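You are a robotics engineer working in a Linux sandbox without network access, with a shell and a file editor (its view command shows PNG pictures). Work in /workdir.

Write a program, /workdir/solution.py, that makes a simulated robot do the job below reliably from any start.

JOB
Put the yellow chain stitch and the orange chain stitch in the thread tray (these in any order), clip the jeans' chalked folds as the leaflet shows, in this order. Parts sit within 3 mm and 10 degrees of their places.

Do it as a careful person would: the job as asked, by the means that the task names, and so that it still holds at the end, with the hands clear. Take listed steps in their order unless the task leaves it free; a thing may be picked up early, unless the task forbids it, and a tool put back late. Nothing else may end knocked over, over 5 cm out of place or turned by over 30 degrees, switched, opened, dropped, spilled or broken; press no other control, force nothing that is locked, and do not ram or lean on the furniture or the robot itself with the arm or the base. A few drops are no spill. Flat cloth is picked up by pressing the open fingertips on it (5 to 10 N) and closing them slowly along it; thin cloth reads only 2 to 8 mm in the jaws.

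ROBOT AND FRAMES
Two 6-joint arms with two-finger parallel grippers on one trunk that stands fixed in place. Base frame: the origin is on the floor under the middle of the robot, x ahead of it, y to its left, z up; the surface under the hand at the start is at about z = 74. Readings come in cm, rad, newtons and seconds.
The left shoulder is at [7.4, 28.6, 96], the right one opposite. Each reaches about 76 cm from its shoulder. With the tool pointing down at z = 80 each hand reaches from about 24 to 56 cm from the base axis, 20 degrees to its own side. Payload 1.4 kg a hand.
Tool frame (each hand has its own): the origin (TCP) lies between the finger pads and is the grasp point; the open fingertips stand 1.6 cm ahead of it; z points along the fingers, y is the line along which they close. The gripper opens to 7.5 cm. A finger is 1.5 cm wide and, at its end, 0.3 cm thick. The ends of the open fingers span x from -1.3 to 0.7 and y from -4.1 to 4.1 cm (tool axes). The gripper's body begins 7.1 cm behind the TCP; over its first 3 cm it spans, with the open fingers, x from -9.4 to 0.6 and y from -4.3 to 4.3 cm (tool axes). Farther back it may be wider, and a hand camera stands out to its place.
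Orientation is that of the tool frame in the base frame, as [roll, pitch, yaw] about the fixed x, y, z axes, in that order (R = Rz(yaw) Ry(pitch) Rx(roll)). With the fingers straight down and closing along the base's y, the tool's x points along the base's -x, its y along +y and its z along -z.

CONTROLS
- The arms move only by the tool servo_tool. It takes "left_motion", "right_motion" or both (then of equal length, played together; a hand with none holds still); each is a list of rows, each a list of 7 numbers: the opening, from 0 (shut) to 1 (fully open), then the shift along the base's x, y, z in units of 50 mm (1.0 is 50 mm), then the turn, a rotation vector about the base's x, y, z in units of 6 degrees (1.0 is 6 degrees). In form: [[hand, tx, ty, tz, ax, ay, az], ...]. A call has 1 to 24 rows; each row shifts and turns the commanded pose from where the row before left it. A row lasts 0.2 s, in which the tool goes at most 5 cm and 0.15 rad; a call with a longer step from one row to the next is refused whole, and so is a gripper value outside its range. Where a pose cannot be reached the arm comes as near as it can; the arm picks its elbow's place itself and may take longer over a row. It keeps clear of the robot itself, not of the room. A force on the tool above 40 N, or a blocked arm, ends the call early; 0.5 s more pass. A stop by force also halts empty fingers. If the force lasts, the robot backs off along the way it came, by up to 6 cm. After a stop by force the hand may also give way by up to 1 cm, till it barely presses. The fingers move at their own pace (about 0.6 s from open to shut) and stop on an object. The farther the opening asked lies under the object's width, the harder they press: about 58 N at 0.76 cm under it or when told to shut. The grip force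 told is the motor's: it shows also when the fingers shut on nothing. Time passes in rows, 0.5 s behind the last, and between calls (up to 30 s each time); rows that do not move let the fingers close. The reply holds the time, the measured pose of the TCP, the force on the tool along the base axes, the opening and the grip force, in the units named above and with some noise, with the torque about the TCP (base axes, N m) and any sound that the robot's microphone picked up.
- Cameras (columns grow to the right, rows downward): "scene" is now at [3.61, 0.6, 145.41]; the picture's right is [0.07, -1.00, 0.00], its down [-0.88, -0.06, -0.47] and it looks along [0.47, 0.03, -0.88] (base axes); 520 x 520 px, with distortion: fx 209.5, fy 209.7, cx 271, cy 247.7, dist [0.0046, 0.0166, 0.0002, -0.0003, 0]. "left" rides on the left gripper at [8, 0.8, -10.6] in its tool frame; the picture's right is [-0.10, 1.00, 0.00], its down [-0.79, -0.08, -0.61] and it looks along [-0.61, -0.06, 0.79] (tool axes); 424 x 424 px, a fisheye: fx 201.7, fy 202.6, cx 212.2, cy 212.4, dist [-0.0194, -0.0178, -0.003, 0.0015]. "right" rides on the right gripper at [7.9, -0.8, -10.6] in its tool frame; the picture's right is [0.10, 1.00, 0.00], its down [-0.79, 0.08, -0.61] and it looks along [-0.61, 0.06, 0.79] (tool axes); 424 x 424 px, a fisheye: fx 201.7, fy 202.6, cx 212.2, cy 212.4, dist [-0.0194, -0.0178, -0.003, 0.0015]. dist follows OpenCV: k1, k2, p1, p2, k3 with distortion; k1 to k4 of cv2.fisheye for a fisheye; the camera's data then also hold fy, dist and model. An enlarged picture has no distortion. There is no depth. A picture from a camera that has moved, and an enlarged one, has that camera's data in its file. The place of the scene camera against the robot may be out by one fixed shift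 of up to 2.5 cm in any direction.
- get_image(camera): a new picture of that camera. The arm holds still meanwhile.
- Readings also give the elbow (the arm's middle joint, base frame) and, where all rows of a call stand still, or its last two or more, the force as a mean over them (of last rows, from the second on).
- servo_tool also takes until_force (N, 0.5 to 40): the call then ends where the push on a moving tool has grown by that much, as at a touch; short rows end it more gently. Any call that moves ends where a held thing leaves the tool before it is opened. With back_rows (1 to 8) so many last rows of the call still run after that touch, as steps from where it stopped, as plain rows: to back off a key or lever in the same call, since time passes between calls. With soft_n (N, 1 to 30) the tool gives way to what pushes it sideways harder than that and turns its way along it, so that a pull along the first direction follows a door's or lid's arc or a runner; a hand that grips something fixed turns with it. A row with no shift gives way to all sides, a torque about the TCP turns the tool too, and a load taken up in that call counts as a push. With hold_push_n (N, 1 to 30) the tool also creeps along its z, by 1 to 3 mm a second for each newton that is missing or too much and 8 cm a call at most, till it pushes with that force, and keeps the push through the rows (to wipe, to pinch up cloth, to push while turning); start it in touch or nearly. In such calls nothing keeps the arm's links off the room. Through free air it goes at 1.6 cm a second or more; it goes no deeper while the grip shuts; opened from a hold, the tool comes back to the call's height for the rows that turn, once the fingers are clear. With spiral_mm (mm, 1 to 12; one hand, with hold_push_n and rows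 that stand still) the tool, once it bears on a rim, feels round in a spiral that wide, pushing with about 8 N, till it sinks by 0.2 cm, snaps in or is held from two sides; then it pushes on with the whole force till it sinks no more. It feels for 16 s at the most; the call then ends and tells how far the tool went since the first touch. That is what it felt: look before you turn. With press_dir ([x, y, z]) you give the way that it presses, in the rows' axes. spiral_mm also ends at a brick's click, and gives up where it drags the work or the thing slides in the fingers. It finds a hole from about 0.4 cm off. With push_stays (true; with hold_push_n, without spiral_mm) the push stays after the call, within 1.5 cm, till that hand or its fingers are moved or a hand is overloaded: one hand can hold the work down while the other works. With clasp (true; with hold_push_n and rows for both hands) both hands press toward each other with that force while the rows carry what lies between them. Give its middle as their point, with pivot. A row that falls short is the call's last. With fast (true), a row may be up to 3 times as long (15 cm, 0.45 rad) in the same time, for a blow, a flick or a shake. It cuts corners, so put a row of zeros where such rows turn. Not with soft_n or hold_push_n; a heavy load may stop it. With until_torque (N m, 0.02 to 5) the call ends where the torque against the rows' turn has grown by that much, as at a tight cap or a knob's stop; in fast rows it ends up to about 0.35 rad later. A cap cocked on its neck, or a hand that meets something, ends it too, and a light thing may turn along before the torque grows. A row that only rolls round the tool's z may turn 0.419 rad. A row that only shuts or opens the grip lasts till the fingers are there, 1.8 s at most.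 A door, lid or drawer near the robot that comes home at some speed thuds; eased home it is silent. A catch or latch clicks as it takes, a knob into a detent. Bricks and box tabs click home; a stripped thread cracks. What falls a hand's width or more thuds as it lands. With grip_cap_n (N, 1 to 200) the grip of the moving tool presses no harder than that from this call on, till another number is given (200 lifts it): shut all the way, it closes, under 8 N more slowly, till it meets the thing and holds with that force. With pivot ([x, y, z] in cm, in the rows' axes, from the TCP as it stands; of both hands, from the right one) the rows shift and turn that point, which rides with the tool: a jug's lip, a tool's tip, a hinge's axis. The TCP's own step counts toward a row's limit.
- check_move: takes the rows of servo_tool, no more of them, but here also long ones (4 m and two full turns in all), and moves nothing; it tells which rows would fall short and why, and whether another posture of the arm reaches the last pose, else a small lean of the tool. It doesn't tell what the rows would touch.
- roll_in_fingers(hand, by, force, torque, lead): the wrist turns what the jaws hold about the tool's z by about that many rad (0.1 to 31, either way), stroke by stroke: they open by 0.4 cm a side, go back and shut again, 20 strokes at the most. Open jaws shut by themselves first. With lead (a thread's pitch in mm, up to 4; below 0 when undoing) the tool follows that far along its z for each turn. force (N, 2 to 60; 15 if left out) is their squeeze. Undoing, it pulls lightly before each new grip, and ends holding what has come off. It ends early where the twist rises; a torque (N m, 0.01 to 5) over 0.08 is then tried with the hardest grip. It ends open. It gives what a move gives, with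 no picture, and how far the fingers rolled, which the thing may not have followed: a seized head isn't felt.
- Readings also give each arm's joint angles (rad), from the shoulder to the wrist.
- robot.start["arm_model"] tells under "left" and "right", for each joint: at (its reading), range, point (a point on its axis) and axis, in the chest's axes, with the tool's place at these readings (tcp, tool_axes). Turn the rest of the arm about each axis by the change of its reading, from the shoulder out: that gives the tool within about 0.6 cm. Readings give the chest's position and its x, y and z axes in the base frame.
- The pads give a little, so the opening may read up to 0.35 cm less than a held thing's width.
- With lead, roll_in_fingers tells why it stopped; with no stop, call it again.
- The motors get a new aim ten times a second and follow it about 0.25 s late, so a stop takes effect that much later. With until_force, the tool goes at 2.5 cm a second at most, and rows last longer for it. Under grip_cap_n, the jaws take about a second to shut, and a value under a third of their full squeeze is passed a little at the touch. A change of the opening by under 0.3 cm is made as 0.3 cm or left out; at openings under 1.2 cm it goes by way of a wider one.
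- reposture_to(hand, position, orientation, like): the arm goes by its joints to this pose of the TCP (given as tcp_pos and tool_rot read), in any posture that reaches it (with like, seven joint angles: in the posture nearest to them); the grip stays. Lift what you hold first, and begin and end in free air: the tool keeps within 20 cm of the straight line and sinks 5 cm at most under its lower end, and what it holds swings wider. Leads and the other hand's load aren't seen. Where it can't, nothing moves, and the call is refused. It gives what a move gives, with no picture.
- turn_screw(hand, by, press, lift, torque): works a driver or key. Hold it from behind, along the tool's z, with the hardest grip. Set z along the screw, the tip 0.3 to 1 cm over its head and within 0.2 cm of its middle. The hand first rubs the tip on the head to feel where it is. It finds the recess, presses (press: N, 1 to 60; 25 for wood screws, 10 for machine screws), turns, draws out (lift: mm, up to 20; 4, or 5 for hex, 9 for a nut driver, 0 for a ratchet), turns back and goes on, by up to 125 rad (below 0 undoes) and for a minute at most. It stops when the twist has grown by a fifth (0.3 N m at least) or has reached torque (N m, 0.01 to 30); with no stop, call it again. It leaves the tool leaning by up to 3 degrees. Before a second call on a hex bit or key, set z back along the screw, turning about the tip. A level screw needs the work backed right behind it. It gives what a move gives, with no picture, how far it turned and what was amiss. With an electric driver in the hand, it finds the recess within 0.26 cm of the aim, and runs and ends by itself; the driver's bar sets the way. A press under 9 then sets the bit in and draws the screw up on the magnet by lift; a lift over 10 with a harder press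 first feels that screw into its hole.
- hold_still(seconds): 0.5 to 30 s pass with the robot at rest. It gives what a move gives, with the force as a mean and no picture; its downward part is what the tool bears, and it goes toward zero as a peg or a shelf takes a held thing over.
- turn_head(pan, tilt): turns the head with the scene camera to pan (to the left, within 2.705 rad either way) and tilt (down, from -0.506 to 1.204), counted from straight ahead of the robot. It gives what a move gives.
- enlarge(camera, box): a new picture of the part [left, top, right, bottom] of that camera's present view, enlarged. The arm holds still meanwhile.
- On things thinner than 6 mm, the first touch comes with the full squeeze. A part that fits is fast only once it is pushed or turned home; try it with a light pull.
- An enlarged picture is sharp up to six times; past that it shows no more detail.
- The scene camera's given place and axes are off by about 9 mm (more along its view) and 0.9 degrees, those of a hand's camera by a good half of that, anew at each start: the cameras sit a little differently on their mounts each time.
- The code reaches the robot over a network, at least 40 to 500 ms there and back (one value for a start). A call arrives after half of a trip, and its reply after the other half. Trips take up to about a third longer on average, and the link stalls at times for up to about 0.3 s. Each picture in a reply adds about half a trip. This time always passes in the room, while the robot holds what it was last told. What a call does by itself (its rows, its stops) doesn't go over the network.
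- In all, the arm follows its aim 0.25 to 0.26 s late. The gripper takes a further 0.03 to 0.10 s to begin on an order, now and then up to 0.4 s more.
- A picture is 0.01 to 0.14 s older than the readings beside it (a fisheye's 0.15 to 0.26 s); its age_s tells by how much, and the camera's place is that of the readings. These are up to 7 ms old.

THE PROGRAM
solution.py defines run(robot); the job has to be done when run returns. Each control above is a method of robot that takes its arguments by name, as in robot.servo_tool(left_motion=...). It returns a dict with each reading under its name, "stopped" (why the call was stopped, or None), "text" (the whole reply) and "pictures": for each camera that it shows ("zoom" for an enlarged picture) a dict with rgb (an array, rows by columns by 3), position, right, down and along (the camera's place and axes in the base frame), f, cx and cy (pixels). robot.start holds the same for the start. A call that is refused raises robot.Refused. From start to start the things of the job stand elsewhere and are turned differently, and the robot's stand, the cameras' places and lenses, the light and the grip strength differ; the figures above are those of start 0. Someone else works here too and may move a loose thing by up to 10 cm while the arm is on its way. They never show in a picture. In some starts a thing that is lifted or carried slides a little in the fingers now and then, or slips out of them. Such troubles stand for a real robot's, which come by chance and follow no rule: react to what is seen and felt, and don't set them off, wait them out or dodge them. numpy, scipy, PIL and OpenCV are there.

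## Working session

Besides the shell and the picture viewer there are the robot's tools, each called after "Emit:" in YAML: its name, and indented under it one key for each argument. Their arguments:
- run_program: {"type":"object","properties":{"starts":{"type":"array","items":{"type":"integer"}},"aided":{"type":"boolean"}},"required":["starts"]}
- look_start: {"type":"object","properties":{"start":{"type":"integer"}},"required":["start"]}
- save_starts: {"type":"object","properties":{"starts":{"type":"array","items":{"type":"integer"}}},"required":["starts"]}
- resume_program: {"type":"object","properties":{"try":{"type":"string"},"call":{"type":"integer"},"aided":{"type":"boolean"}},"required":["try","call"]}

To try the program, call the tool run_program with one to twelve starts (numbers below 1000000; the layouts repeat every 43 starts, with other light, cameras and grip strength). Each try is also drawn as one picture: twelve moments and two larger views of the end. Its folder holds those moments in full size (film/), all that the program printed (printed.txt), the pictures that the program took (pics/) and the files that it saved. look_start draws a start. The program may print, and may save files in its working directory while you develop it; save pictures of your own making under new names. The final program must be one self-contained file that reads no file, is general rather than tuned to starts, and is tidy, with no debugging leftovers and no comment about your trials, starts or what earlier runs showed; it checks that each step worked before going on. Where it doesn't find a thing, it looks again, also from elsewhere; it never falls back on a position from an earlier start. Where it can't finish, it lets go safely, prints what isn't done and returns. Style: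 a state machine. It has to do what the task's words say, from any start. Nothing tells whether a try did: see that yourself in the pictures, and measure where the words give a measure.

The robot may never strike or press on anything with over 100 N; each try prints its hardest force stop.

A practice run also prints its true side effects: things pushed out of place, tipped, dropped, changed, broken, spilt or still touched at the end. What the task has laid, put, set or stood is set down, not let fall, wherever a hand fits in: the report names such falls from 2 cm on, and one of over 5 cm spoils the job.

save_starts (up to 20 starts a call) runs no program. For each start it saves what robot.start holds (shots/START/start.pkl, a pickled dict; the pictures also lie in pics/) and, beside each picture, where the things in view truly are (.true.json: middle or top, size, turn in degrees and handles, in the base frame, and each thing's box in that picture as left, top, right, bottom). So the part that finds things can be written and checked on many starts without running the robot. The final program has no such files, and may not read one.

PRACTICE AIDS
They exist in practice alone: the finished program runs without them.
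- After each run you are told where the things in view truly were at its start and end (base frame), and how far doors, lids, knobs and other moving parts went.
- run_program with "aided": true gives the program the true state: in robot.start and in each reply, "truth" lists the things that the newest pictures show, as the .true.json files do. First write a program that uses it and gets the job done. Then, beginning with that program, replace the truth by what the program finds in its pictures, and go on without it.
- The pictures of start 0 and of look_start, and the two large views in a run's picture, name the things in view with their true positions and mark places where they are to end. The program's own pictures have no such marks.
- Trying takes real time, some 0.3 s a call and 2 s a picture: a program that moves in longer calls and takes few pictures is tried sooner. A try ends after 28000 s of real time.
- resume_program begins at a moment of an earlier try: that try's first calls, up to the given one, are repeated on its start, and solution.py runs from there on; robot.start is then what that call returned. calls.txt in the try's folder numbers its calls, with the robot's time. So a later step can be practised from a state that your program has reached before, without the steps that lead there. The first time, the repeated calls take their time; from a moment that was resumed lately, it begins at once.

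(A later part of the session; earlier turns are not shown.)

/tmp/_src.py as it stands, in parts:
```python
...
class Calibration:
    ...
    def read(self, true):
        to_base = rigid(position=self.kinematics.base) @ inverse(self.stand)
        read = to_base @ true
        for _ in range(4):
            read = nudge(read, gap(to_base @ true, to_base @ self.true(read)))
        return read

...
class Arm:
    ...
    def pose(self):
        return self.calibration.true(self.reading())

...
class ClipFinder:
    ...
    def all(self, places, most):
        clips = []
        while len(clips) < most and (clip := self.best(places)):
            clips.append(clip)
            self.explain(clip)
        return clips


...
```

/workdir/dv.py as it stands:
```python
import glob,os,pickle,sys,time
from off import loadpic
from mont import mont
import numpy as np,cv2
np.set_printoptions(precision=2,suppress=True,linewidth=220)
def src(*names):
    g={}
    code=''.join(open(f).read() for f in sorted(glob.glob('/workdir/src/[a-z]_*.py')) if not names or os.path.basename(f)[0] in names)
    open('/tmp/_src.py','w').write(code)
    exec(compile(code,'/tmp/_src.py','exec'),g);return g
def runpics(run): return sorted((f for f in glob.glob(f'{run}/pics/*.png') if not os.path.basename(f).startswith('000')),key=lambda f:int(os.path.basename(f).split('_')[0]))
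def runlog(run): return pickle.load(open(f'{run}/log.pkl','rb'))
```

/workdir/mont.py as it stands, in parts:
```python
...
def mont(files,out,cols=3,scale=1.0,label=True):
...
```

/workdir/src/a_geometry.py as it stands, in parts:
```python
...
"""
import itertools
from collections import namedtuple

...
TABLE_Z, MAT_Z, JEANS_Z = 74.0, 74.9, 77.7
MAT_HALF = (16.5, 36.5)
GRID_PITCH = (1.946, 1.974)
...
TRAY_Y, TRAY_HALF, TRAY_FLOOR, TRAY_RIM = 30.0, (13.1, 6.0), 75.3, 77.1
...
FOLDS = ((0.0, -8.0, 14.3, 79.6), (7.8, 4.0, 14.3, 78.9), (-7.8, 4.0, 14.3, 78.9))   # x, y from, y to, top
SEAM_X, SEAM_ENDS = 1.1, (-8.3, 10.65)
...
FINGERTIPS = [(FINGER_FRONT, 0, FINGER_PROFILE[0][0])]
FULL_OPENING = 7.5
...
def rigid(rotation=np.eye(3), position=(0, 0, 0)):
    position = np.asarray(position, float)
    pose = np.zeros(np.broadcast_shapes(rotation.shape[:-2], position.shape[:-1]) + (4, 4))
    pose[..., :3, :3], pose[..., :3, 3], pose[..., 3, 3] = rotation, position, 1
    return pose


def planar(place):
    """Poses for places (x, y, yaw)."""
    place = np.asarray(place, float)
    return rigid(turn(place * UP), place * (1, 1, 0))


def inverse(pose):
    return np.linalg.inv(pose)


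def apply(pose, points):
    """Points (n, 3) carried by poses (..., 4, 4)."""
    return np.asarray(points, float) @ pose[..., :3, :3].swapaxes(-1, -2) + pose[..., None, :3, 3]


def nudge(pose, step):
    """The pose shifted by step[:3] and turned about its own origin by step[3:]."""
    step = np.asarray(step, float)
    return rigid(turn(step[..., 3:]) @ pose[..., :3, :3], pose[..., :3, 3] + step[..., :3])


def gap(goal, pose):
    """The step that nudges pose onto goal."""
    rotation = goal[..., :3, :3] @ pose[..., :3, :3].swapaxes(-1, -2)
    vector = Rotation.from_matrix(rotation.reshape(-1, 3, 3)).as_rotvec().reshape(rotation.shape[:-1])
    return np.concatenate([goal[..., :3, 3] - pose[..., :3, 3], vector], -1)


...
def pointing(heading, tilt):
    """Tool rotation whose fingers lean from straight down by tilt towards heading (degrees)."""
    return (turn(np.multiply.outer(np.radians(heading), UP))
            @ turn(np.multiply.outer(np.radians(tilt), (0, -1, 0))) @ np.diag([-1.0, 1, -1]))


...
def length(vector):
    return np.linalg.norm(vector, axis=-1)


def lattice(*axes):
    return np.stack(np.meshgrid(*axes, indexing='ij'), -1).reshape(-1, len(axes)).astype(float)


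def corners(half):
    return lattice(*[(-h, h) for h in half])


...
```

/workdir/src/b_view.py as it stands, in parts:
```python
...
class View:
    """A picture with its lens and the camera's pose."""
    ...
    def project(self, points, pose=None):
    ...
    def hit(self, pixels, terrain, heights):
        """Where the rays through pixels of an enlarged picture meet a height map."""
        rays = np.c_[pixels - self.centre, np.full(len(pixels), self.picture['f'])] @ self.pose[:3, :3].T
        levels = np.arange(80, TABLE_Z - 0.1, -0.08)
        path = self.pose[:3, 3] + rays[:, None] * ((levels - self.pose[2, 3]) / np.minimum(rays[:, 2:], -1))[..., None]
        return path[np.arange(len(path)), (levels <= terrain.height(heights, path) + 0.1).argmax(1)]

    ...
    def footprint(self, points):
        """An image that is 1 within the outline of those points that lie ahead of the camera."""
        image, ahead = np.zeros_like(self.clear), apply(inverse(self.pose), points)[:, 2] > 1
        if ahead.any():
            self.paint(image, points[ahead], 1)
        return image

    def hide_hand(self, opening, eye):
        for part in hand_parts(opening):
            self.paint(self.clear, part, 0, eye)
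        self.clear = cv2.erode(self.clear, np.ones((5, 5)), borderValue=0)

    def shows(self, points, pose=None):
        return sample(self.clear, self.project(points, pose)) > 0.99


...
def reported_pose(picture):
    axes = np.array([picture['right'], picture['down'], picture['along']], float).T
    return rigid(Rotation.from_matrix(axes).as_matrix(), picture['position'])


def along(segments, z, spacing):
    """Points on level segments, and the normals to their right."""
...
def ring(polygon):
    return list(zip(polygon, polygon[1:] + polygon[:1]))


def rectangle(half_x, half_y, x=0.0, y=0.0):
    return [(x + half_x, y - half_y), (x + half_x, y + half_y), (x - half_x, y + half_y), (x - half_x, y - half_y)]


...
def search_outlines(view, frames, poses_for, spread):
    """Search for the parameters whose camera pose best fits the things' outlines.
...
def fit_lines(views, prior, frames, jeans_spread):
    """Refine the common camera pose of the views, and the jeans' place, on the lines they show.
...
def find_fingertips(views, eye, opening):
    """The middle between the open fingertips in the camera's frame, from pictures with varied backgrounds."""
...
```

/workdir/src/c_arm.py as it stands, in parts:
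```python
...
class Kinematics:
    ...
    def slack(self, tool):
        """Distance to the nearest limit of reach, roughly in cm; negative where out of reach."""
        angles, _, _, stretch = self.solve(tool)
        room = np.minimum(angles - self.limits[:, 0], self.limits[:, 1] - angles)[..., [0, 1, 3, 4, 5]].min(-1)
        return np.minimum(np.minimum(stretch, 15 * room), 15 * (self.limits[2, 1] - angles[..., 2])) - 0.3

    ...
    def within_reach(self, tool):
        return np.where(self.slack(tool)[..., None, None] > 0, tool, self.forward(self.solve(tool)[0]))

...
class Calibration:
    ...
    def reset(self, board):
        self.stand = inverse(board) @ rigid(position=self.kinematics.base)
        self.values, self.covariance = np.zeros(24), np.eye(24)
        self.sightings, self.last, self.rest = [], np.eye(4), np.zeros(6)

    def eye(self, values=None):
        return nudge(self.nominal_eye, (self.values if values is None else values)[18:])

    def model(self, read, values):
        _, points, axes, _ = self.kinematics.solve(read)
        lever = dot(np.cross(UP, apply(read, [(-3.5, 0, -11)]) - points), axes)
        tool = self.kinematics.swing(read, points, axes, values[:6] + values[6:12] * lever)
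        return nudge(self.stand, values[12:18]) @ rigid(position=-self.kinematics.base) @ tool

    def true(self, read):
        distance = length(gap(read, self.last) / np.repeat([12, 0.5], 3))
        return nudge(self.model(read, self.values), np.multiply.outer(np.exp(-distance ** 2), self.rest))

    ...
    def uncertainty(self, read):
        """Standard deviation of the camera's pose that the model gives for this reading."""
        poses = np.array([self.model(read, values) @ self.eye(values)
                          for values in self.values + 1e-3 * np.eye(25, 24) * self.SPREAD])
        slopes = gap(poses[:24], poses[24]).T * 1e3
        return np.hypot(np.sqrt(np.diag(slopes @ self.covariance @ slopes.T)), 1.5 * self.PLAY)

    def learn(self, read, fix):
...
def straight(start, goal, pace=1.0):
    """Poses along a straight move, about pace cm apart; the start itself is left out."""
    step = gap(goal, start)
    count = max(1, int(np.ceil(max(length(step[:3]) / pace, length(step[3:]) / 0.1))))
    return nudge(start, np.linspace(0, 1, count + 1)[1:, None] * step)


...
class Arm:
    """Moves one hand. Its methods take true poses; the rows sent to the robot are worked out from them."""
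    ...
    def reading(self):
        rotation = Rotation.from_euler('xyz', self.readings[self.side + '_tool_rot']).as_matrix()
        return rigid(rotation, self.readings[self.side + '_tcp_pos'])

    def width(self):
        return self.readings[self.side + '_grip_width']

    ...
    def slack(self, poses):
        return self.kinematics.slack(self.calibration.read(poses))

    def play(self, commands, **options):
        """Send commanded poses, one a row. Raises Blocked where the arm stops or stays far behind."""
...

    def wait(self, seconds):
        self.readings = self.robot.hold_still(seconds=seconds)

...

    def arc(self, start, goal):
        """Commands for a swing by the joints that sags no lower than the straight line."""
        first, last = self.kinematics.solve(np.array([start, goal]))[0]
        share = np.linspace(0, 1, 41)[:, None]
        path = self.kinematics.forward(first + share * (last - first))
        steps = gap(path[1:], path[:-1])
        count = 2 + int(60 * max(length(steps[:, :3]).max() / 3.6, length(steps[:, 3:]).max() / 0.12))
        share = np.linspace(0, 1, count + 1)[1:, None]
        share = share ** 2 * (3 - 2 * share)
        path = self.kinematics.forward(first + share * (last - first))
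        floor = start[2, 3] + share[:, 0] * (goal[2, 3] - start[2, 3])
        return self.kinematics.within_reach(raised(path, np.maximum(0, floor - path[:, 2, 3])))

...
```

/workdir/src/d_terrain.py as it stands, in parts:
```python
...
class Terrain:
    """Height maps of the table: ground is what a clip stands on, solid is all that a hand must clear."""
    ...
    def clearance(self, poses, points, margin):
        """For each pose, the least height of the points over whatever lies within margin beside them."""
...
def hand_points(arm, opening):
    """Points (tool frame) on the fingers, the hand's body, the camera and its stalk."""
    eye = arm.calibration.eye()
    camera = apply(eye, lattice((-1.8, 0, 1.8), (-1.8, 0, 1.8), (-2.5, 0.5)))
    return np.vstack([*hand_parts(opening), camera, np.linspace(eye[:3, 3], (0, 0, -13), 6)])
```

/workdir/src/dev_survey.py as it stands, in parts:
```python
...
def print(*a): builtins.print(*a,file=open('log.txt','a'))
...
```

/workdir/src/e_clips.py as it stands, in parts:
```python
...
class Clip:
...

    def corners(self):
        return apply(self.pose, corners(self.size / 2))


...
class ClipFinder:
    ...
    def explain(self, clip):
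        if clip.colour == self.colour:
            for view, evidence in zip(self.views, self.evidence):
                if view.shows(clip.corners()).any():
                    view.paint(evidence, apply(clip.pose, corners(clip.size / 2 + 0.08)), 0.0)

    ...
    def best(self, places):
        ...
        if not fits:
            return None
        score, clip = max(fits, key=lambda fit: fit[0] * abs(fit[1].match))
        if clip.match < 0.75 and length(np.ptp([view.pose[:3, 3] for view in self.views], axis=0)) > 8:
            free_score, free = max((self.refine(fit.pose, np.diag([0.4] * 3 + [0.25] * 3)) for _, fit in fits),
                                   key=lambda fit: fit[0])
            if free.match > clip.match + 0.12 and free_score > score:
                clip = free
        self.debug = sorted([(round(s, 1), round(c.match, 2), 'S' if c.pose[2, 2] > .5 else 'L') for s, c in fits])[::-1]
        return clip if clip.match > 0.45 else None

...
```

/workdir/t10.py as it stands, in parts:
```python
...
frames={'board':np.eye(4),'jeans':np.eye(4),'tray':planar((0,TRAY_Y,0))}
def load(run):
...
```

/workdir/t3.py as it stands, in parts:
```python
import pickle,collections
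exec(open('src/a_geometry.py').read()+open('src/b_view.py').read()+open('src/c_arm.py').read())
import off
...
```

View /workdir/start0/pics/000_scene.png

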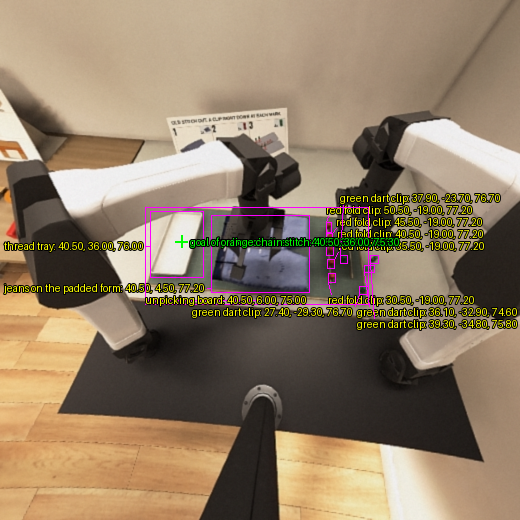

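View /workdir/m1.png

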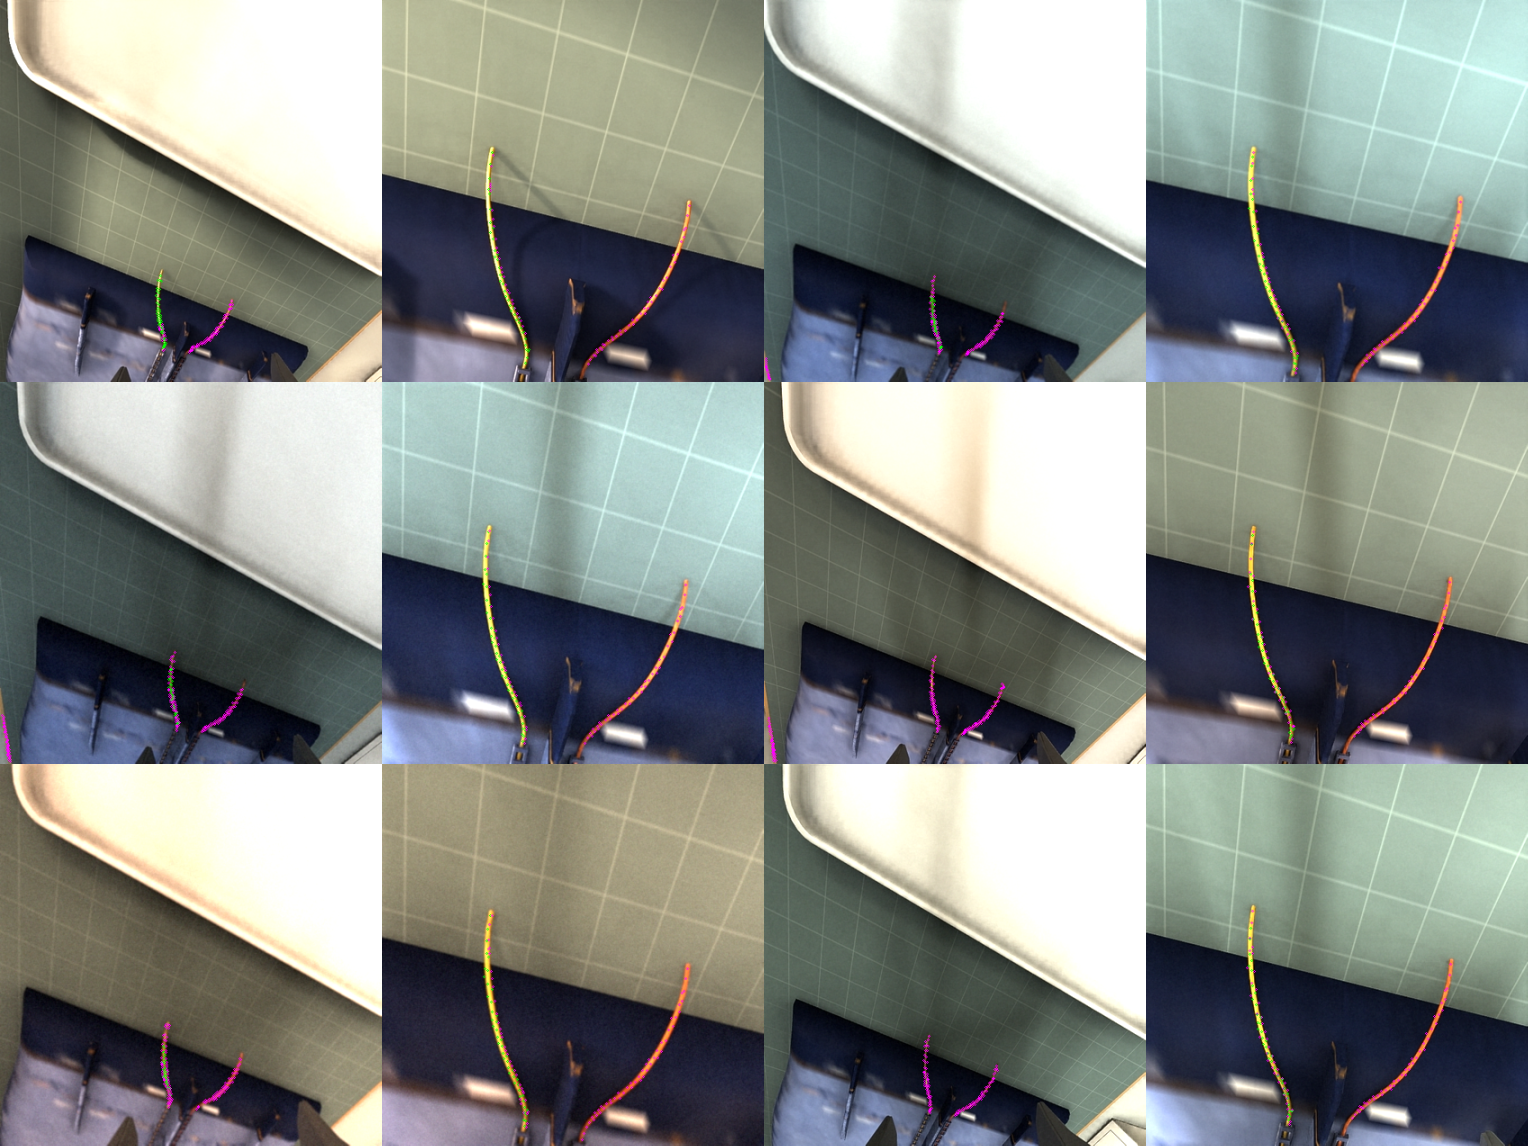

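```bash
cd /workdir; cat t12.py; python t12.py 2>&1 | cut -c1-220 | head -30; cat runs/010_start0/solution.py | tail -60; tail -30 runs/010_start0/printed.txt | cut -c1-200
```

```text
from t10 import *
places=lattice(np.arange(-21,19,.4),np.arange(-60,40,.4))
for run in sorted(glob.glob('runs/01[45]*')):
    LOG,T,views=load(run);ter=Terrain(frames,LOG[0]['base']);print(run)
    for name,V in(('scene',views(LOG[0])[1:]),('multi',views(LOG[0])[1:]+views(LOG[7])+views(LOG[9]))):
        t0=time.time();out=[]
        for col,n in(('red',5),('green',4)):
            out+=[col[0]+err(c,T).replace(' 0.  ]',']').replace('  ',' ') for c in ClipFinder(V,col,ter).all(places,n+1)]
        print('  ',name,len(out),'%.1fs'%(time.time()-t0),' '.join(out))
runs/014_start1
   scene 9 4.0s rS+4[-0.03 0.11 ] m0.92 rS+2[-0.  0.07 ] m0.93 rS+5[0.04 0.01] m0.93 rS+3[-0.05 0.06 ] m0.93 rS+4[-0.1  0.07 ] m0.93 gS-3[0.02 0.11] m0.87 gS+7[-0.02 -0.07 ] m0.89 gL-147w[ 0.09 0.04 -0.05] m0.81 gS-4[-0.
   multi 9 12.5s rS-2[0.01 0.05] m0.96 rS-3[-0.03 0.06 ] m0.96 rS-2[-0.05 0.05 ] m0.95 rS+1[-0.  0.07 ] m0.95 rS-4[-0.15 0.05 ] m0.96 gS+4[-0.08 0.05 ] m0.92 gL-144w[ 0.05 0.04 -0.05] m0.80 gS-81[0.03 0.16] m0.90 gS-11[-
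runs/015_start10
   scene 9 3.4s rS-8[0.06 0.02] m0.94 rS-8[0.02 0.04] m0.91 rS-4[0.  0.07] m0.89 rS+2[0.  0.06] m0.89 rS-8[-0.05 0.06 ] m0.86 gS-1[0.04 0.02] m0.92 gS-11[0.  0.07] m0.91 gS-69[-0.08 0.17 ] m0.89 gL-84n[0.06 0.01 0.05] m0
   multi 9 10.0s rS-3[0.02 0.03] m0.95 rS-3[0.03 0.06] m0.95 rS-4[0.01 0.04] m0.93 rS-4[-0.  0.04 ] m0.92 rS-3[0.02 0.03] m0.87 gL-85n[0.04 0.02 0.05] m0.85 gS+82[-0.08 0.13 ] m0.89 gS-80[0.13 0. ] m0.84 gS+11[-0.01 0.07
runs/015_start2
   scene 9 3.5s rS-9[0.06 0.01] m0.91 rS-9[0.02 0.03] m0.89 rS-3[0.03 0.03] m0.86 rS-57[-0.02 0.09 ] m0.78 rL-23n[ 1.2 -0.67 -1.55] m0.83 WRONG gL86n[-0.04 0.07 0.05] m0.84 gS-7[-0.01 0.07 ] m0.91 gS+6[0.04 0.15] m0.93 g
   multi 9 8.9s rS-1[0.02 0.05] m0.94 rS-3[0.  0.05] m0.94 rS-1[0.02 0.06] m0.93 rS-3[-0.04 0.06 ] m0.93 rS-2[-0.04 0.06 ] m0.86 gL-94w[-0.  0.06 -0.05] m0.82 gS-3[0.04 0.12] m0.90 gS-7[-0.03 0.11 ] m0.87 gS+6[0.  0.08] 
runs/015_start43
   scene 9 3.4s rS-1[ 0.11 -0.02 ] m0.92 rS-0[ 0.16 -0.03 ] m0.92 rS-6[0.11 0. ] m0.93 rS-42[ 0.19 -0.03 ] m0.82 rS-37[ 0.2 -0.04 ] m0.80 gL-69w[ 0.08 -0.01 -0.05] m0.78 gS-9[0.06 0.01] m0.88 gS+0[0.05 0.05] m0.86 gS+14[
   multi 9 9.9s rS-2[0.03 0.04] m0.95 rS-1[0.03 0.05] m0.96 rS-3[0.02 0.04] m0.95 rS-3[0.01 0.05] m0.94 rS-3[0.  0.04] m0.89 gS-2[0.02 0.05] m0.92 gL-68w[ 0.  0.03 -0.05] m0.81 gS+1[0.04 0.07] m0.92 gS+1[-0.02 0.02 ] m0.
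runs/015_start5
   scene 9 3.7s rS+0[0.05 0.04] m0.94 rS+3[0.05 0.05] m0.93 rS+6[0.03 0.04] m0.88 rS+4[0.04 0.03] m0.89 rS+2[-0.03 0.05 ] m0.88 gS-87[0.02 0.08] m0.88 gS-9[0.06 0.08] m0.89 gS+5[-0.02 0.16 ] m0.91 gL137n[ 0.85 -0.85 -1.1
   multi 9 9.7s rS-2[0.02 0.05] m0.96 rS+0[0.03 0.06] m0.96 rS-3[-0.01 0.05 ] m0.95 rS-4[-0.03 0.05 ] m0.95 rS-3[-0.07 0.05 ] m0.94 gL155n[ 1.15 -0.59 -1.15] m0.83 WRONG gS-6[0.03 0.1 ] m0.86 gS+6[-0.07 0.14 ] m0.87 gS+8
runs/015_start8
   scene 9 3.3s rS+2[ 0.07 -0.01 ] m0.93 rS+1[ 0.03 -0.  ] m0.93 rS-9[ 0.12 -0.02 ] m0.91 rS+2[0.09 0. ] m0.91 rS-12[ 0.12 -0.01 ] m0.89 gS+87[-0.01 0.09 ] m0.88 gS+83[-0.05 0.07 ] m0.89 gS+7[0.06 0.08] m0.89 gS-65[0.07 
   multi 9 11.5s rS-5[-0.03 0.05 ] m0.96 rS-3[0.02 0.04] m0.93 rS-1[0.03 0.05] m0.92 rS-3[-0.05 0.05 ] m0.94 rS-2[-0.09 0.04 ] m0.93 gS+3[-0.07 0.14 ] m0.88 gS-3[0.06 0.07] m0.90 gS+5[-0.09 0.12 ] m0.85 gS-4[-0.05 0.09 ]
import numpy as np, cv2, pickle, time
from scipy.spatial.transform import Rotation as Rot
np.set_printoptions(precision=2, suppress=True, linewidth=200)
def tool(az, tilt=0):
    return Rot.from_euler('z', az, degrees=True).as_matrix() @ Rot.from_euler('y', -tilt, degrees=True).as_matrix() @ np.diag([-1., 1, -1])
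class Bot:
    def __init__(s, robot):
        s.r = robot; s.last = robot.start; s.log = []
        s.cmd = {h: s.pose(h) for h in ('left', 'right')}
        s.grip = {h: s.last[h + '_grip_width'] / 7.5 for h in s.cmd}
        s.n = 0
    def pose(s, h):
        return np.array(s.last[h + '_tcp_pos']), Rot.from_euler('xyz', s.last[h + '_tool_rot']).as_matrix()
    def call(s, name, **k):
        r = getattr(s.r, name)(**k); s.n += 1
        if 'left_tcp_pos' in r: s.last = r
        s.log.append((s.n, name, k, {a: b for a, b in r.items() if a != 'pictures'}, {a: b for a, b in s.last.items() if a not in ('pictures', 'truth', 'text', 'arm_model')}))
        pickle.dump(s.log, open('log.pkl', 'wb'))
        return r
    def go(s, h, p=None, R=None, g=None, step=4., still=0, rel=False, **k):
        p0, R0 = s.cmd[h]
        p = p0 if p is None else np.array(p, float) + (p0 if rel else 0); R = R0 if R is None else R
        if g is not None: s.grip[h] = g
        w = Rot.from_matrix(R @ R0.T).as_rotvec()
        n = int(max(1, np.ceil(np.linalg.norm(p - p0) / step), np.ceil(np.linalg.norm(w) / .14)))
        rows = [[s.grip[h], *((p - p0) / n / 5), *(np.degrees(w) / n / 6)]] * n + [[s.grip[h], 0, 0, 0, 0, 0, 0]] * still
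        for i in range(0, len(rows), 24):
            r = s.call('servo_tool', **{h + '_motion': [list(map(float, x)) for x in rows[i:i + 24]]}, **k)
        s.cmd[h] = (p, R)
        s.show(h, r)
        return r
    def show(s, h, r):
        pm, Rm = s.pose(h); p, R = s.cmd[h]
        extra = [l for l in r['text'].split('\n') if not l.startswith(('left_', 'right_', 'chest', 'head', 'time_s', 'left joints', 'right joints'))]
        print(s.n, 't%.1f' % r['time_s'], h, 'at', pm, 'err', pm - p, np.degrees(Rot.from_matrix(Rm @ R.T).as_rotvec()), 'F', r[h + '_ft_force'], 'w', r[h + '_grip_width'], r[h + '_grasp_force'], r['stopped'], extra)
    def pic(s, c): return s.call('get_image', camera=c)['pictures'][c]
    def zoom(s, c, u, v, half): return s.call('enlarge', camera=c, box=[int(u - half), int(v - half), int(u + half), int(v + half)])['pictures']['zoom']
def project(p, X):
    R = np.array([p['right'], p['down'], p['along']]).T
    c = (np.array(X) - p['position']) @ R
    if p.get('model') == 'fisheye':
        r = np.hypot(c[0], c[1]); th = np.arctan2(r, c[2]); k = p['dist']; t2 = th * th
        c = c * th * (1 + t2 * (k[0] + t2 * (k[1] + t2 * (k[2] + t2 * k[3])))) / r
    else: c = c / c[2]
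    return p['f'] * c[0] + p['cx'], p['f'] * c[1] + p['cy']
def zoomat(b, cam, X, half):
    p = b.pic(cam); u, v = project(p, X); n = p['rgb'].shape[0]
    return b.zoom(cam, np.clip(u, half, n - half), np.clip(v, half, n - half), half)
def run(robot):
    b = Bot(robot)
    b.go('left', [58, 13, 87], tool(5, 50), g=1)
    for X, h in (([71.5, 8.5, 80], 42), ([68, 27, 80], 65)):
        zoomat(b, 'left', X, h)
    b.go('left', [57, 24, 87], tool(12, 50), g=1)
    zoomat(b, 'left', [68, 27, 80], 65)
1 t2.5 left at [57.75 12.98 87.17] err [-0.25 -0.02  0.17] [-0.29  0.07 -0.37] F [-7.3, 1.6, 0.5] w 7.5 0.1 None []
6 t5.5 left at [57.02 23.92 86.91] err [ 0.02 -0.08 -0.09] [ 0.34  0.28 -0.27] F [1.4, -0.8, -0.6] w 7.5 0.1 None []
```

```bash
cd /workdir; cat > src/f_threads.py <<'EOF'


# ---------------------------------------------------------------- finding threads

def find_strands(views, frames, terrain):
    """Points on each stretch of yellow or orange thread in enlarged views, taken to lie draped over the things."""
    drape, points = terrain.drape(), []
    for view in views:
        red, _, blue = np.moveaxis(np.log(cv2.GaussianBlur(view.rgb, (0, 0), 0.8) + 12), -1, 0)
        scale = view.picture['f'] / (view.pose[2, 3] - MAT_Z)
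        kernel = cv2.getStructuringElement(cv2.MORPH_ELLIPSE, (2 * int(0.2 * scale) + 5,) * 2)
        warmth = cv2.morphologyEx(red - blue, cv2.MORPH_TOPHAT, kernel)
        inside = cv2.erode(view.clear, kernel, borderValue=0) > 0
        rows, columns = np.nonzero((warmth > 0.2) & (warmth > 0.6 * cv2.dilate(warmth, kernel)) & inside)
        points.append(view.hit(np.c_[columns, rows], terrain, drape))
    points = np.vstack(points)
    return link_up(points[~is_trimming(points, frames)])


def is_trimming(points, frames):
    """Which points lie on thin warm-coloured things that are no loose thread: rims, racks and stitching."""
    x, y, _ = apply(inverse(frames['jeans']), points).T
    x = np.abs(x)
    stitched = (x < 1.6) & (y < 11.2) | ((x < 0.9) | (np.abs(x - FOLDS[1][0]) < 1.0)) & (y < 15.2)
    rim = np.abs((np.abs(points[:, :2]) - MAT_HALF).max(1) - 0.6) < 1.0
    return stitched | rim | (np.abs(points[:, 0]) > 21) | (y < -20)


def link_up(points, shortest=2.5):
    """The points thinned out and grouped into strands, without the specks."""
    if not len(points):
        return []
    cells = np.unique(np.round(points[:, :2] / STRAND_CELL), axis=0, return_inverse=True)[1].ravel()
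    points = np.stack([np.bincount(cells, column) for column in points.T], 1) / np.bincount(cells)[:, None]
    count, labels = connected_components(cdist(points[:, :2], points[:, :2]) < 0.55)
    return [strand for strand in (points[labels == k] for k in range(count)) if length(np.ptp(strand, axis=0)) > shortest]


def in_tray(points, frames):
    return (np.abs(apply(inverse(frames['tray']), points)[:, :2]) < np.subtract(TRAY_HALF, 0.3)).all(1)


def from_seam(points, frames):
    """How far points lie from where the chain stitches leave the seam."""
    return cdist(points, apply(frames['jeans'], lattice((-SEAM_X, SEAM_X), SEAM_ENDS[1:], (JEANS_Z,)))).min(1)
EOF
sed -i "s/^THREADS = .*$/STRAND_CELL = 0.25/" src/a_geometry.py
cat > t13.py <<'EOF'
from t10 import *
ims=[]
def show(v,S):
    im=np.clip(v.rgb[...,::-1]*1.1,0,255).astype(np.uint8).copy()
    for k,s in enumerate(S):
        for p in v.project(s): cv2.circle(im,(int(p[0]+.5),int(p[1]+.5)),1,[(0,255,0),(255,0,255),(255,0,0),(0,0,255)][k%4])
    return im
if __name__=='__main__':
  for run in sorted(glob.glob('runs/01[45]*')):
    LOG,T,views=load(run);ter=Terrain(frames,LOG[0]['base'])
    for k in range(1,7):
        V=views(LOG[k])[1:];t0=time.time();S=find_strands(V,frames,ter);ims.append(show(V[0],S))
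        print(run[5:],k,'%.2f'%(time.time()-t0),*[(len(p),*p[p[:,1].argmax()].round(1).tolist()) for p in S])
  mont(ims[:12],'m1.png',6,.6)
EOF
python t13.py
```

```text
014_start1 1 0.01 (35, -2.9, 15.4, 77.4)
014_start1 2 0.01 (53, -3.3, 16.5, 75.2) (58, 3.2, 16.5, 75.2)
014_start1 3 0.02 (56, -3.5, 16.3, 75.6) (20, 2.5, 15.9, 76.5) (23, 12.0, 15.0, 77.8)
014_start1 4 0.02 (71, -3.3, 16.5, 75.2) (17, 1.8, 16.3, 76.2)
014_start1 5 0.01 (57, -3.0, 16.2, 75.6) (61, 3.2, 16.4, 75.2)
014_start1 6 0.03 (40, -3.2, 16.5, 75.2) (43, 3.3, 16.5, 75.2)
015_start10 1 0.01 (57, -3.3, 16.4, 75.2) (47, 3.2, 16.4, 75.2)
015_start10 2 0.02 (56, -3.3, 16.5, 75.2) (55, 3.3, 16.5, 75.2)
015_start10 3 0.02 (55, -3.5, 16.3, 75.6)
015_start10 4 0.02 (70, -3.3, 16.5, 75.2)
015_start10 5 0.01 (57, -3.2, 16.5, 75.2) (67, 3.3, 16.5, 75.2)
015_start10 6 0.03 (46, -3.3, 16.5, 75.2) (46, 3.2, 16.5, 75.2)
015_start2 1 0.01 (54, -3.3, 16.5, 75.2) (44, 3.2, 16.5, 75.2)
015_start2 2 0.01 (25, -15.5, 3.9, 76.9) (56, -3.2, 16.5, 75.2) (57, 3.3, 16.4, 75.2)
015_start2 3 0.01 (52, -3.5, 16.3, 75.6)
015_start2 4 0.02 (67, -3.4, 16.5, 75.2) (129, 14.1, 1.8, 77.8)
015_start2 5 0.01 (37, -3.2, 16.3, 75.5) (49, 3.2, 16.1, 75.9)
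015_start2 6 0.03 (43, -3.2, 16.5, 75.2) (43, 3.3, 16.5, 75.2)
015_start43 1 0.01 (54, -3.3, 16.5, 75.2) (43, 3.1, 16.5, 75.2)
015_start43 2 0.02 (32, -15.9, 4.5, 76.1) (55, -3.2, 16.5, 75.2) (58, 3.1, 16.6, 75.2)
015_start43 3 0.02 (50, -3.5, 16.3, 75.6) (32, 12.0, 15.0, 77.8)
015_start43 4 0.02 (65, -3.4, 16.5, 75.2)
015_start43 5 0.01 (61, -3.1, 16.3, 75.6) (67, 3.3, 16.4, 75.2)
015_start43 6 0.03 (43, -3.2, 16.5, 75.2) (44, 3.2, 16.5, 75.2)
015_start5 1 0.01 (57, -3.3, 16.2, 75.6) (46, 3.0, 16.3, 75.6)
015_start5 2 0.01 (59, -3.3, 16.5, 75.2) (58, 3.2, 16.5, 75.2)
015_start5 3 0.02 (56, -3.5, 16.3, 75.6) (19, 2.9, 16.0, 76.1)
015_start5 4 0.02 (72, -3.4, 16.5, 75.2) (17, 1.8, 16.3, 76.2)
015_start5 5 0.01 (46, -3.1, 16.1, 75.8) (59, 3.2, 16.5, 75.2)
015_start5 6 0.03 (48, -3.2, 16.5, 75.2) (47, 3.3, 16.5, 75.2)
015_start8 1 0.01 (52, -3.3, 16.5, 75.2) (38, 3.2, 16.4, 75.2)
015_start8 2 0.01 (52, -3.3, 16.5, 75.2) (53, 3.3, 16.5, 75.2)
015_start8 3 0.01 (51, -3.5, 16.3, 75.6) (15, 2.7, 15.8, 76.5) (28, 12.0, 14.9, 77.8)
015_start8 4 0.02 (60, -3.4, 16.5, 75.2)
015_start8 5 0.01 (56, -3.0, 16.3, 75.5) (59, 3.3, 16.5, 75.2)
015_start8 6 0.03 (44, -3.3, 16.5, 75.2) (45, 3.2, 16.5, 75.2)
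```

```bash
cd /workdir; python - <<'EOF'
s=open('src/f_threads.py').read()
s=s.replace("""        inside = cv2.erode(view.clear, kernel, borderValue=0) > 0
""","""        inside = cv2.erode(view.clear, kernel, borderValue=0) > 0
        for rim in ring(rectangle(*np.add(MAT_HALF, 0.4))):                 # the board's rim is warm and thin too
            inside &= view.footprint((along([rim], MAT_Z - 0.4, 2)[0][:, None] + corners((0.6, 0.6, 0.5))).reshape(-1, 3)) == 0
""")
s=s.replace("""    rim = np.abs((np.abs(points[:, :2]) - MAT_HALF).max(1) - 0.6) < 1.0
    return stitched | rim | (np""","""    return stitched | (np""").replace("no loose thread: rims, racks and stitching","no loose thread: racks and stitching")
open('src/f_threads.py','w').write(s)
EOF
python t13.py | awk '{n=gsub(/\(/,"("); if (n>2) print}'; python t13.py | grep -E ' (12|14|-15)\.'
```

```text
015_start2 4 0.02 (67, -3.4, 16.5, 75.2) (129, 14.1, 1.8, 77.8)
```

```bash
cd /workdir; python t13.py | grep -E 'start2'; python - <<'EOF'
from t13 import *
LOG,T,views=load('runs/015_start2');ter=Terrain(frames,LOG[0]['base'])
ims=[]
for k in(1,4):
    V=views(LOG[k])[1:];S=find_strands(V,frames,ter);ims+=[show(V[0],S),show(V[0],[])]
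mont(ims,'m1.png',4,1)
EOF
```

```text
015_start2 1 0.02 (54, -3.3, 16.5, 75.2) (44, 3.2, 16.5, 75.2)
015_start2 2 0.02 (56, -3.2, 16.5, 75.2) (57, 3.3, 16.4, 75.2)
015_start2 3 0.02 (52, -3.5, 16.3, 75.6)
015_start2 4 0.02 (67, -3.4, 16.5, 75.2) (129, 14.1, 1.8, 77.8)
015_start2 5 0.01 (37, -3.2, 16.3, 75.5) (49, 3.2, 16.1, 75.9)
015_start2 6 0.03 (43, -3.2, 16.5, 75.2) (43, 3.3, 16.5, 75.2)
```

View /workdir/m1.png

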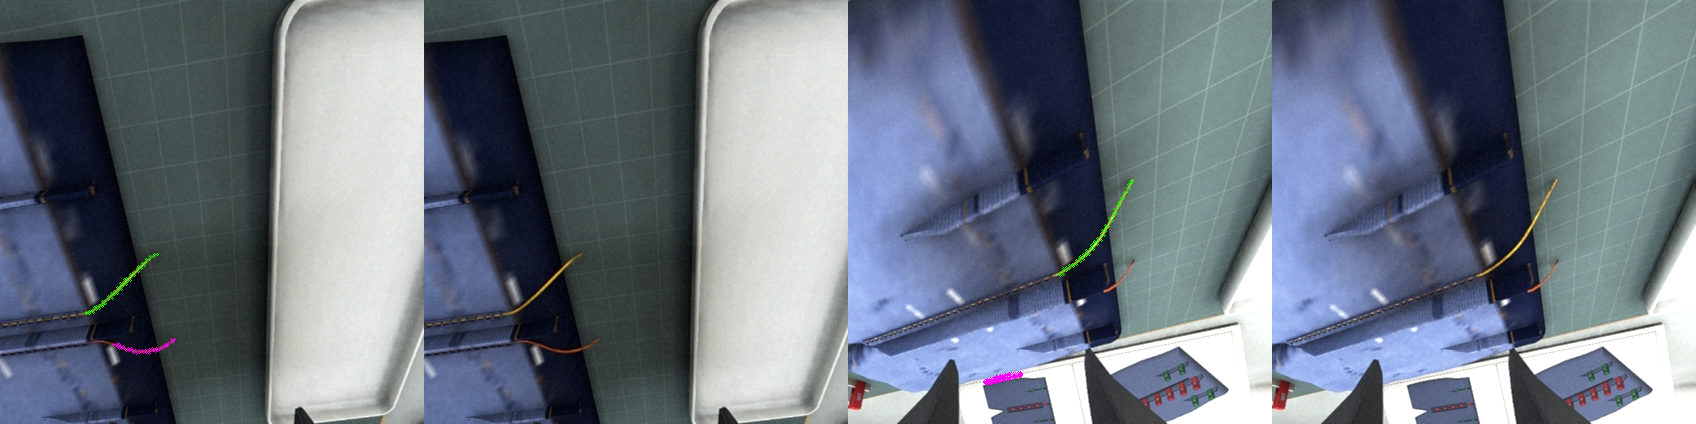

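```bash
cd /workdir; python - <<'EOF'
s=open('src/f_threads.py').read()
s=s.replace("""        points.append(view.hit(np.c_[columns, rows], terrain, drape))
""","""        hits = view.hit(np.c_[columns, rows], terrain, drape)
        points.append(hits[view.pose[2, 3] - hits[:, 2] > 0.62 * length(view.pose[:3, 3] - hits)])      # not at a graze
""")
open('src/f_threads.py','w').write(s)

s=open('src/c_arm.py').read()
a=s.index("    def wait(self, seconds):");b=s.index("    def arc(self")
s=s[:a]+'''    def rest(self, seconds=0.5):
        """Wait until the hand has come to rest."""
        for _ in range(8):
            before = self.reading()
            self.readings = self.robot.hold_still(seconds=seconds)
            if length(gap(self.reading(), before)[:3]) < 0.02:
                break

    def glide(self, *goals, pace=1.0):
        """Move in straight lines through the goals, pace cm a row."""
        path = [self.command]
        for goal in goals:
            path += list(straight(path[-1], self.calibration.read(goal), pace))
        self.play(self.kinematics.within_reach(np.array(path[1:] + path[-1:])))

    def shift(self, step, pace=1.0):
        """Move the command by a step in the board frame, keeping whatever lead it has over the hand."""
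        goal = rigid(position=self.calibration.stand[:3, :3].T @ step) @ self.command
        self.play([*straight(self.command, goal, pace), goal])

    def miss(self, goal, point):
        """How far a point of the tool is from where it would be at the goal."""
        return (apply(goal, [point]) - apply(self.pose(), [point]))[0]

    def settle(self, goal, point=(0, 0, 1), tolerance=0.05):
        """Lead the command past the goal until friction lets a point of the tool arrive."""
        for _ in range(6):
            miss = self.miss(goal, point)
            if length(miss * (1, 1, 0.6)) < tolerance or length(gap(self.command, self.reading())[:3]) > 1.2:
                break
            self.shift(miss)

'''+s[b:]
open('src/c_arm.py','w').write(s)

s=open('src/b_view.py').read()
s=s.replace('''    def shows(self, points''','''    def without(self, bodies):
        """A copy of the view in which whatever lies behind these convex bodies does not count."""
        view = copy.copy(self)
        view.clear = self.clear * np.prod([1 - self.footprint(points) for points in bodies], 0, np.float32)
        return view

    def shows(self, points''')
open('src/b_view.py','w').write(s)
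s=open('src/a_geometry.py').read()
s=s.replace("import itertools\nfrom collections import namedtuple","import copy\nimport itertools\nfrom collections import Counter, namedtuple")
open('src/a_geometry.py','w').write(s)
s=open('src/e_clips.py').read()
s=s.replace("""    def corners(self):
        return apply(self.pose, corners(self.size / 2))""","""    def corners(self, margin=0.0):
        return apply(self.pose, corners(self.size / 2 + margin))""").replace("apply(clip.pose, corners(clip.size / 2 + 0.08))","clip.corners(0.08)")
s=''.join(l for l in s.splitlines(True) if 'self.debug' not in l)
open('src/e_clips.py','w').write(s)
EOF
cat > src/h_station.py <<'EOF'


# ---------------------------------------------------------------- the robot, and what it knows of the table

class Lost(Exception):
    """The pictures do not agree with where the board is believed to be."""


class Station:
    """Takes and locates pictures, and moves one arm at a time clear of all that is known to be on the table."""
    HEAD_POSES = ((0, 1.05), (0.25, 0.95), (-0.25, 0.95), (0, 1.2))
    TOURS = {'left': (((0, 20), 0, 10, 28), ((0, 18), -60, 10, 24), ((0, 20), 40, 25, 22), ((0, 8), -20, 30, 22),
                      ((0, 16), -90, 15, 20), ((0, 24), 20, 20, 26)),
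             'right': (((0, -26), 0, 10, 28), ((0, -30), 60, 10, 24), ((0, -30), -60, 20, 24), ((-3, -20), 30, 30, 22),
                       ((0, -24), -30, 10, 20), ((5, -28), 20, 20, 26))}          # point, heading, tilt, distance

    def __init__(self, robot):
        self.robot = robot
        self.arms = self.left, self.right = Arm(robot, 'left'), Arm(robot, 'right')
        self.clips = []                           # the clips that stand or lie somewhere
        self.scene = None                         # the scene camera's whole view
        self.unlocated = 0                        # hand pictures in a row that could not be located
        self.adopt(planar((43, 0, 0)))

    def adopt(self, board):
        """Start afresh from this pose of the board in the robot's base frame."""
        self.base = inverse(board)
        self.frames = {'board': np.eye(4), 'jeans': np.eye(4), 'tray': planar((0, TRAY_Y, 0))}
        for arm in self.arms:
            arm.calibration.reset(board)

    def others(self, clip=None):
        return [other for other in self.clips if other is not clip]

    def terrain(self, without=None):
        return Terrain(self.frames, self.base, self.others(without))

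    # ---- moving

    def go(self, arm, goal, held=None):
        """Travel to goal with the other arm out of the way. held gives the points of a load in the tool frame."""
        self.park(self.right if arm is self.left else self.left)
        self.travel(arm, goal, held)

    def travel(self, arm, goal, held=None):
        terrain, points = self.terrain(), hand_points(arm, arm.opening)
        points = points if held is None else np.vstack([points, held])
        arm.travel(goal, lambda path: terrain.clearance(path, points, 1.0).min())

    def park(self, *arms):
        for arm in arms:
            if not arm.parked:
                side = 1 if arm is self.left else -1
                self.travel(arm, arm.calibration.true(rigid(pointing(30 * side, 15), (28, 43 * side, 101))))
                arm.parked = True

    def viewpoint(self, arm, point, heading, tilt, distance):
        """The free tool pose nearest to this heading, tilt and distance that shows point. Also how near it is."""
        options = lattice(np.arange(-120, 121, 10), np.arange(-10, 51, 5), distance + np.array([-2, 0, 3, 7]))
        rotations = pointing(options[:, 0], options[:, 1])
        ahead = arm.calibration.eye()[:3, 3] + options[:, 2:] * (-0.26, 0, 0.966)
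        poses = rigid(rotations, point - (rotations @ ahead[..., None])[..., 0])
        free = (arm.slack(poses) > 0.8) & (self.terrain().clearance(poses, hand_points(arm, arm.opening), 1.0) > 1.5)
        cost = (((options - (heading, tilt, distance)) / (20, 10, 3)) ** 2).sum(1) + 1e3 * ~free
        return poses[cost.argmin()], cost.min()

    def visit(self, arm, point, heading, tilt, distance):
        """Bring a hand's camera to a viewpoint; the other hand stands in where this one cannot get near."""
        options = {hand: self.viewpoint(hand, point, heading, tilt, distance) for hand in self.arms}
        arm = min(options, key=lambda hand: options[hand][1] + 25 * (hand is not arm))
        self.go(arm, options[arm][0])
        return arm

    # ---- seeing

    def enlarge(self, camera, view, points):
        """An enlarged view of the part of view that shows the points."""
        pixels, size = view.project(points), len(view.rgb)
        half = np.clip(np.ptp(pixels, axis=0).max() / 2, size / 12, size * 0.4)
        middle = np.clip((pixels.max(0) + pixels.min(0)) / 2, half, size - half)
        reply = self.robot.enlarge(camera=camera, box=[int(edge) for edge in (*(middle - half), *(middle + half))])
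        return View(reply['pictures']['zoom'], view.pose)

    def locate(self, views, spread, clips, jeans_spread):
        """Fit the views' common pose to the board's lines, trying the grid's neighbouring squares if need be."""
        guess = views[0].pose
        bare = [view.without([clip.corners(0.3) for clip in clips]) for view in views]

        def starts():
            if spread[:3].max() + 20 * spread[3:].max() < 0.9:
                yield guess, spread
            for wide in (spread * 1.2, np.maximum(2 * spread, np.repeat([1.5, 0.03], 3))):
                rough = nudge(guess, search_outlines(bare[0], self.frames, lambda step: nudge(guess, step), wide)[0])
                yield rough, wide
            for x, y in ((0, 1), (0, -1), (1, 0), (-1, 0)):
                yield planar((x * GRID_PITCH[0], y * GRID_PITCH[1], 0)) @ rough, wide

        for pose, prior in starts():
            for view in bare:
                view.pose = pose
            fix = fit_lines(bare, prior, self.frames, jeans_spread)
            if fix.good:
                for view in views:
                    view.pose = fix.pose
                return fix
        return None

    def look(self, arm, *regions, held=None):
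        """The hand's whole view and enlarged views of the regions (point clouds), located; the arm learns from it."""
        arm.rest()
        read, calibration = arm.reading(), arm.calibration
        guess = calibration.model(read, calibration.values) @ calibration.eye()
        views = [View(self.robot.get_image(camera=arm.side)['pictures'][arm.side], guess)]
        views += [self.enlarge(arm.side, views[0], points) for points in regions]
        for view in views:
            view.hide_hand(arm.width(), calibration.eye())
        fix = self.locate(views, calibration.uncertainty(read), self.clips + ([held] if held else []), (0.03, 0.03, 0.001))
        self.unlocated = 0 if fix else self.unlocated + 1
        if fix:
            calibration.learn(read, fix)
            self.frames['jeans'] = fix.jeans
        elif self.unlocated > 3:
            self.unlocated = 0
            raise Lost
        return views

    def find_board(self, attempt):
        """Find the board, the jeans and the tray with the scene camera. Tells whether they were found."""
        self.park(*self.arms)
        pan, tilt = self.HEAD_POSES[attempt % len(self.HEAD_POSES)]
        self.robot.turn_head(pan=pan, tilt=tilt)
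        picture = self.robot.get_image(camera='scene')['pictures']['scene']
        camera = reported_pose(picture)
        table = self.enlarge('scene', View(picture, camera), lattice((20, 70), (-60, 50), (MAT_Z,)))
        self.adopt(planar((43, 0, 0)))
        place, contrast = search_outlines(table, {'board': np.eye(4)} if attempt % 2 else self.frames,
                                          lambda trials: inverse(planar(trials + (43, 0, 0))) @ camera, np.array([10, 12, 0.1]))
        self.adopt(planar(place + (43, 0, 0)))
        table.pose = self.base @ camera
        for name in ('jeans', 'tray'):
            self.find_again(name, table, 1.5)
        self.scene = View(picture, table.pose)
        return contrast > 0.25

    def find_again(self, name, view, tolerance):
        """Search a view for the outline of the jeans or the tray, and take its place from there if it has moved."""
        frame = self.frames[name]
        finds = [search_outlines(view, {name: np.eye(4)}, lambda trials: inverse(frame @ planar(trials)) @ view.pose,
                                 np.array(spread)) for spread in ((0.5, 0.5, 0.02), (6, 6, 0.3))]
        place, contrast = finds[int(finds[1][1] > finds[0][1] + 0.15)]
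        if contrast > 0.3 and length(place * (1, 1, 13)) > tolerance:
            self.frames[name] = frame @ planar(place)

    def calibrate(self, arm):
        """Look at the board from several sides until the arm's readings can be trusted. Tells whether they can."""
        calibration, fingers = arm.calibration, []
        arm.opening = FULL_OPENING
        for (x, y), *direction in self.TOURS[arm.side]:
            point = np.array([x, y, MAT_Z])
            self.go(arm, self.viewpoint(arm, point, *direction)[0])
            whole = self.look(arm, point + corners((9, 9, 0)))[0]
            if len(fingers) < 2:
                fingers.append(self.enlarge(arm.side, View(whole.picture, calibration.nominal_eye),
                                            FINGERTIPS + corners((0, 5.5, 0))))
                calibration.tips = find_fingertips(fingers, calibration.nominal_eye, arm.width())
            if len(calibration.sightings) >= 4:
                return True
        return False

    def overview(self, *regions):
        """Enlarged scene views of the whole board and of the regions, located, with both arms parked."""
        self.park(*self.arms)
        views = [self.enlarge('scene', self.scene, points) for points in (lattice((-22, 22), (-55, 42), (MAT_Z,)), *regions)]
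        fix = self.locate(views, np.repeat([1.5, 0.02], 3), self.clips, (0.03, 0.03, 0.001))
        if fix:
            self.scene.pose = fix.pose
        return views
EOF
python - <<'EOF'
from dv import *
g=src();print('ok')
EOF
```

```text
ok
```

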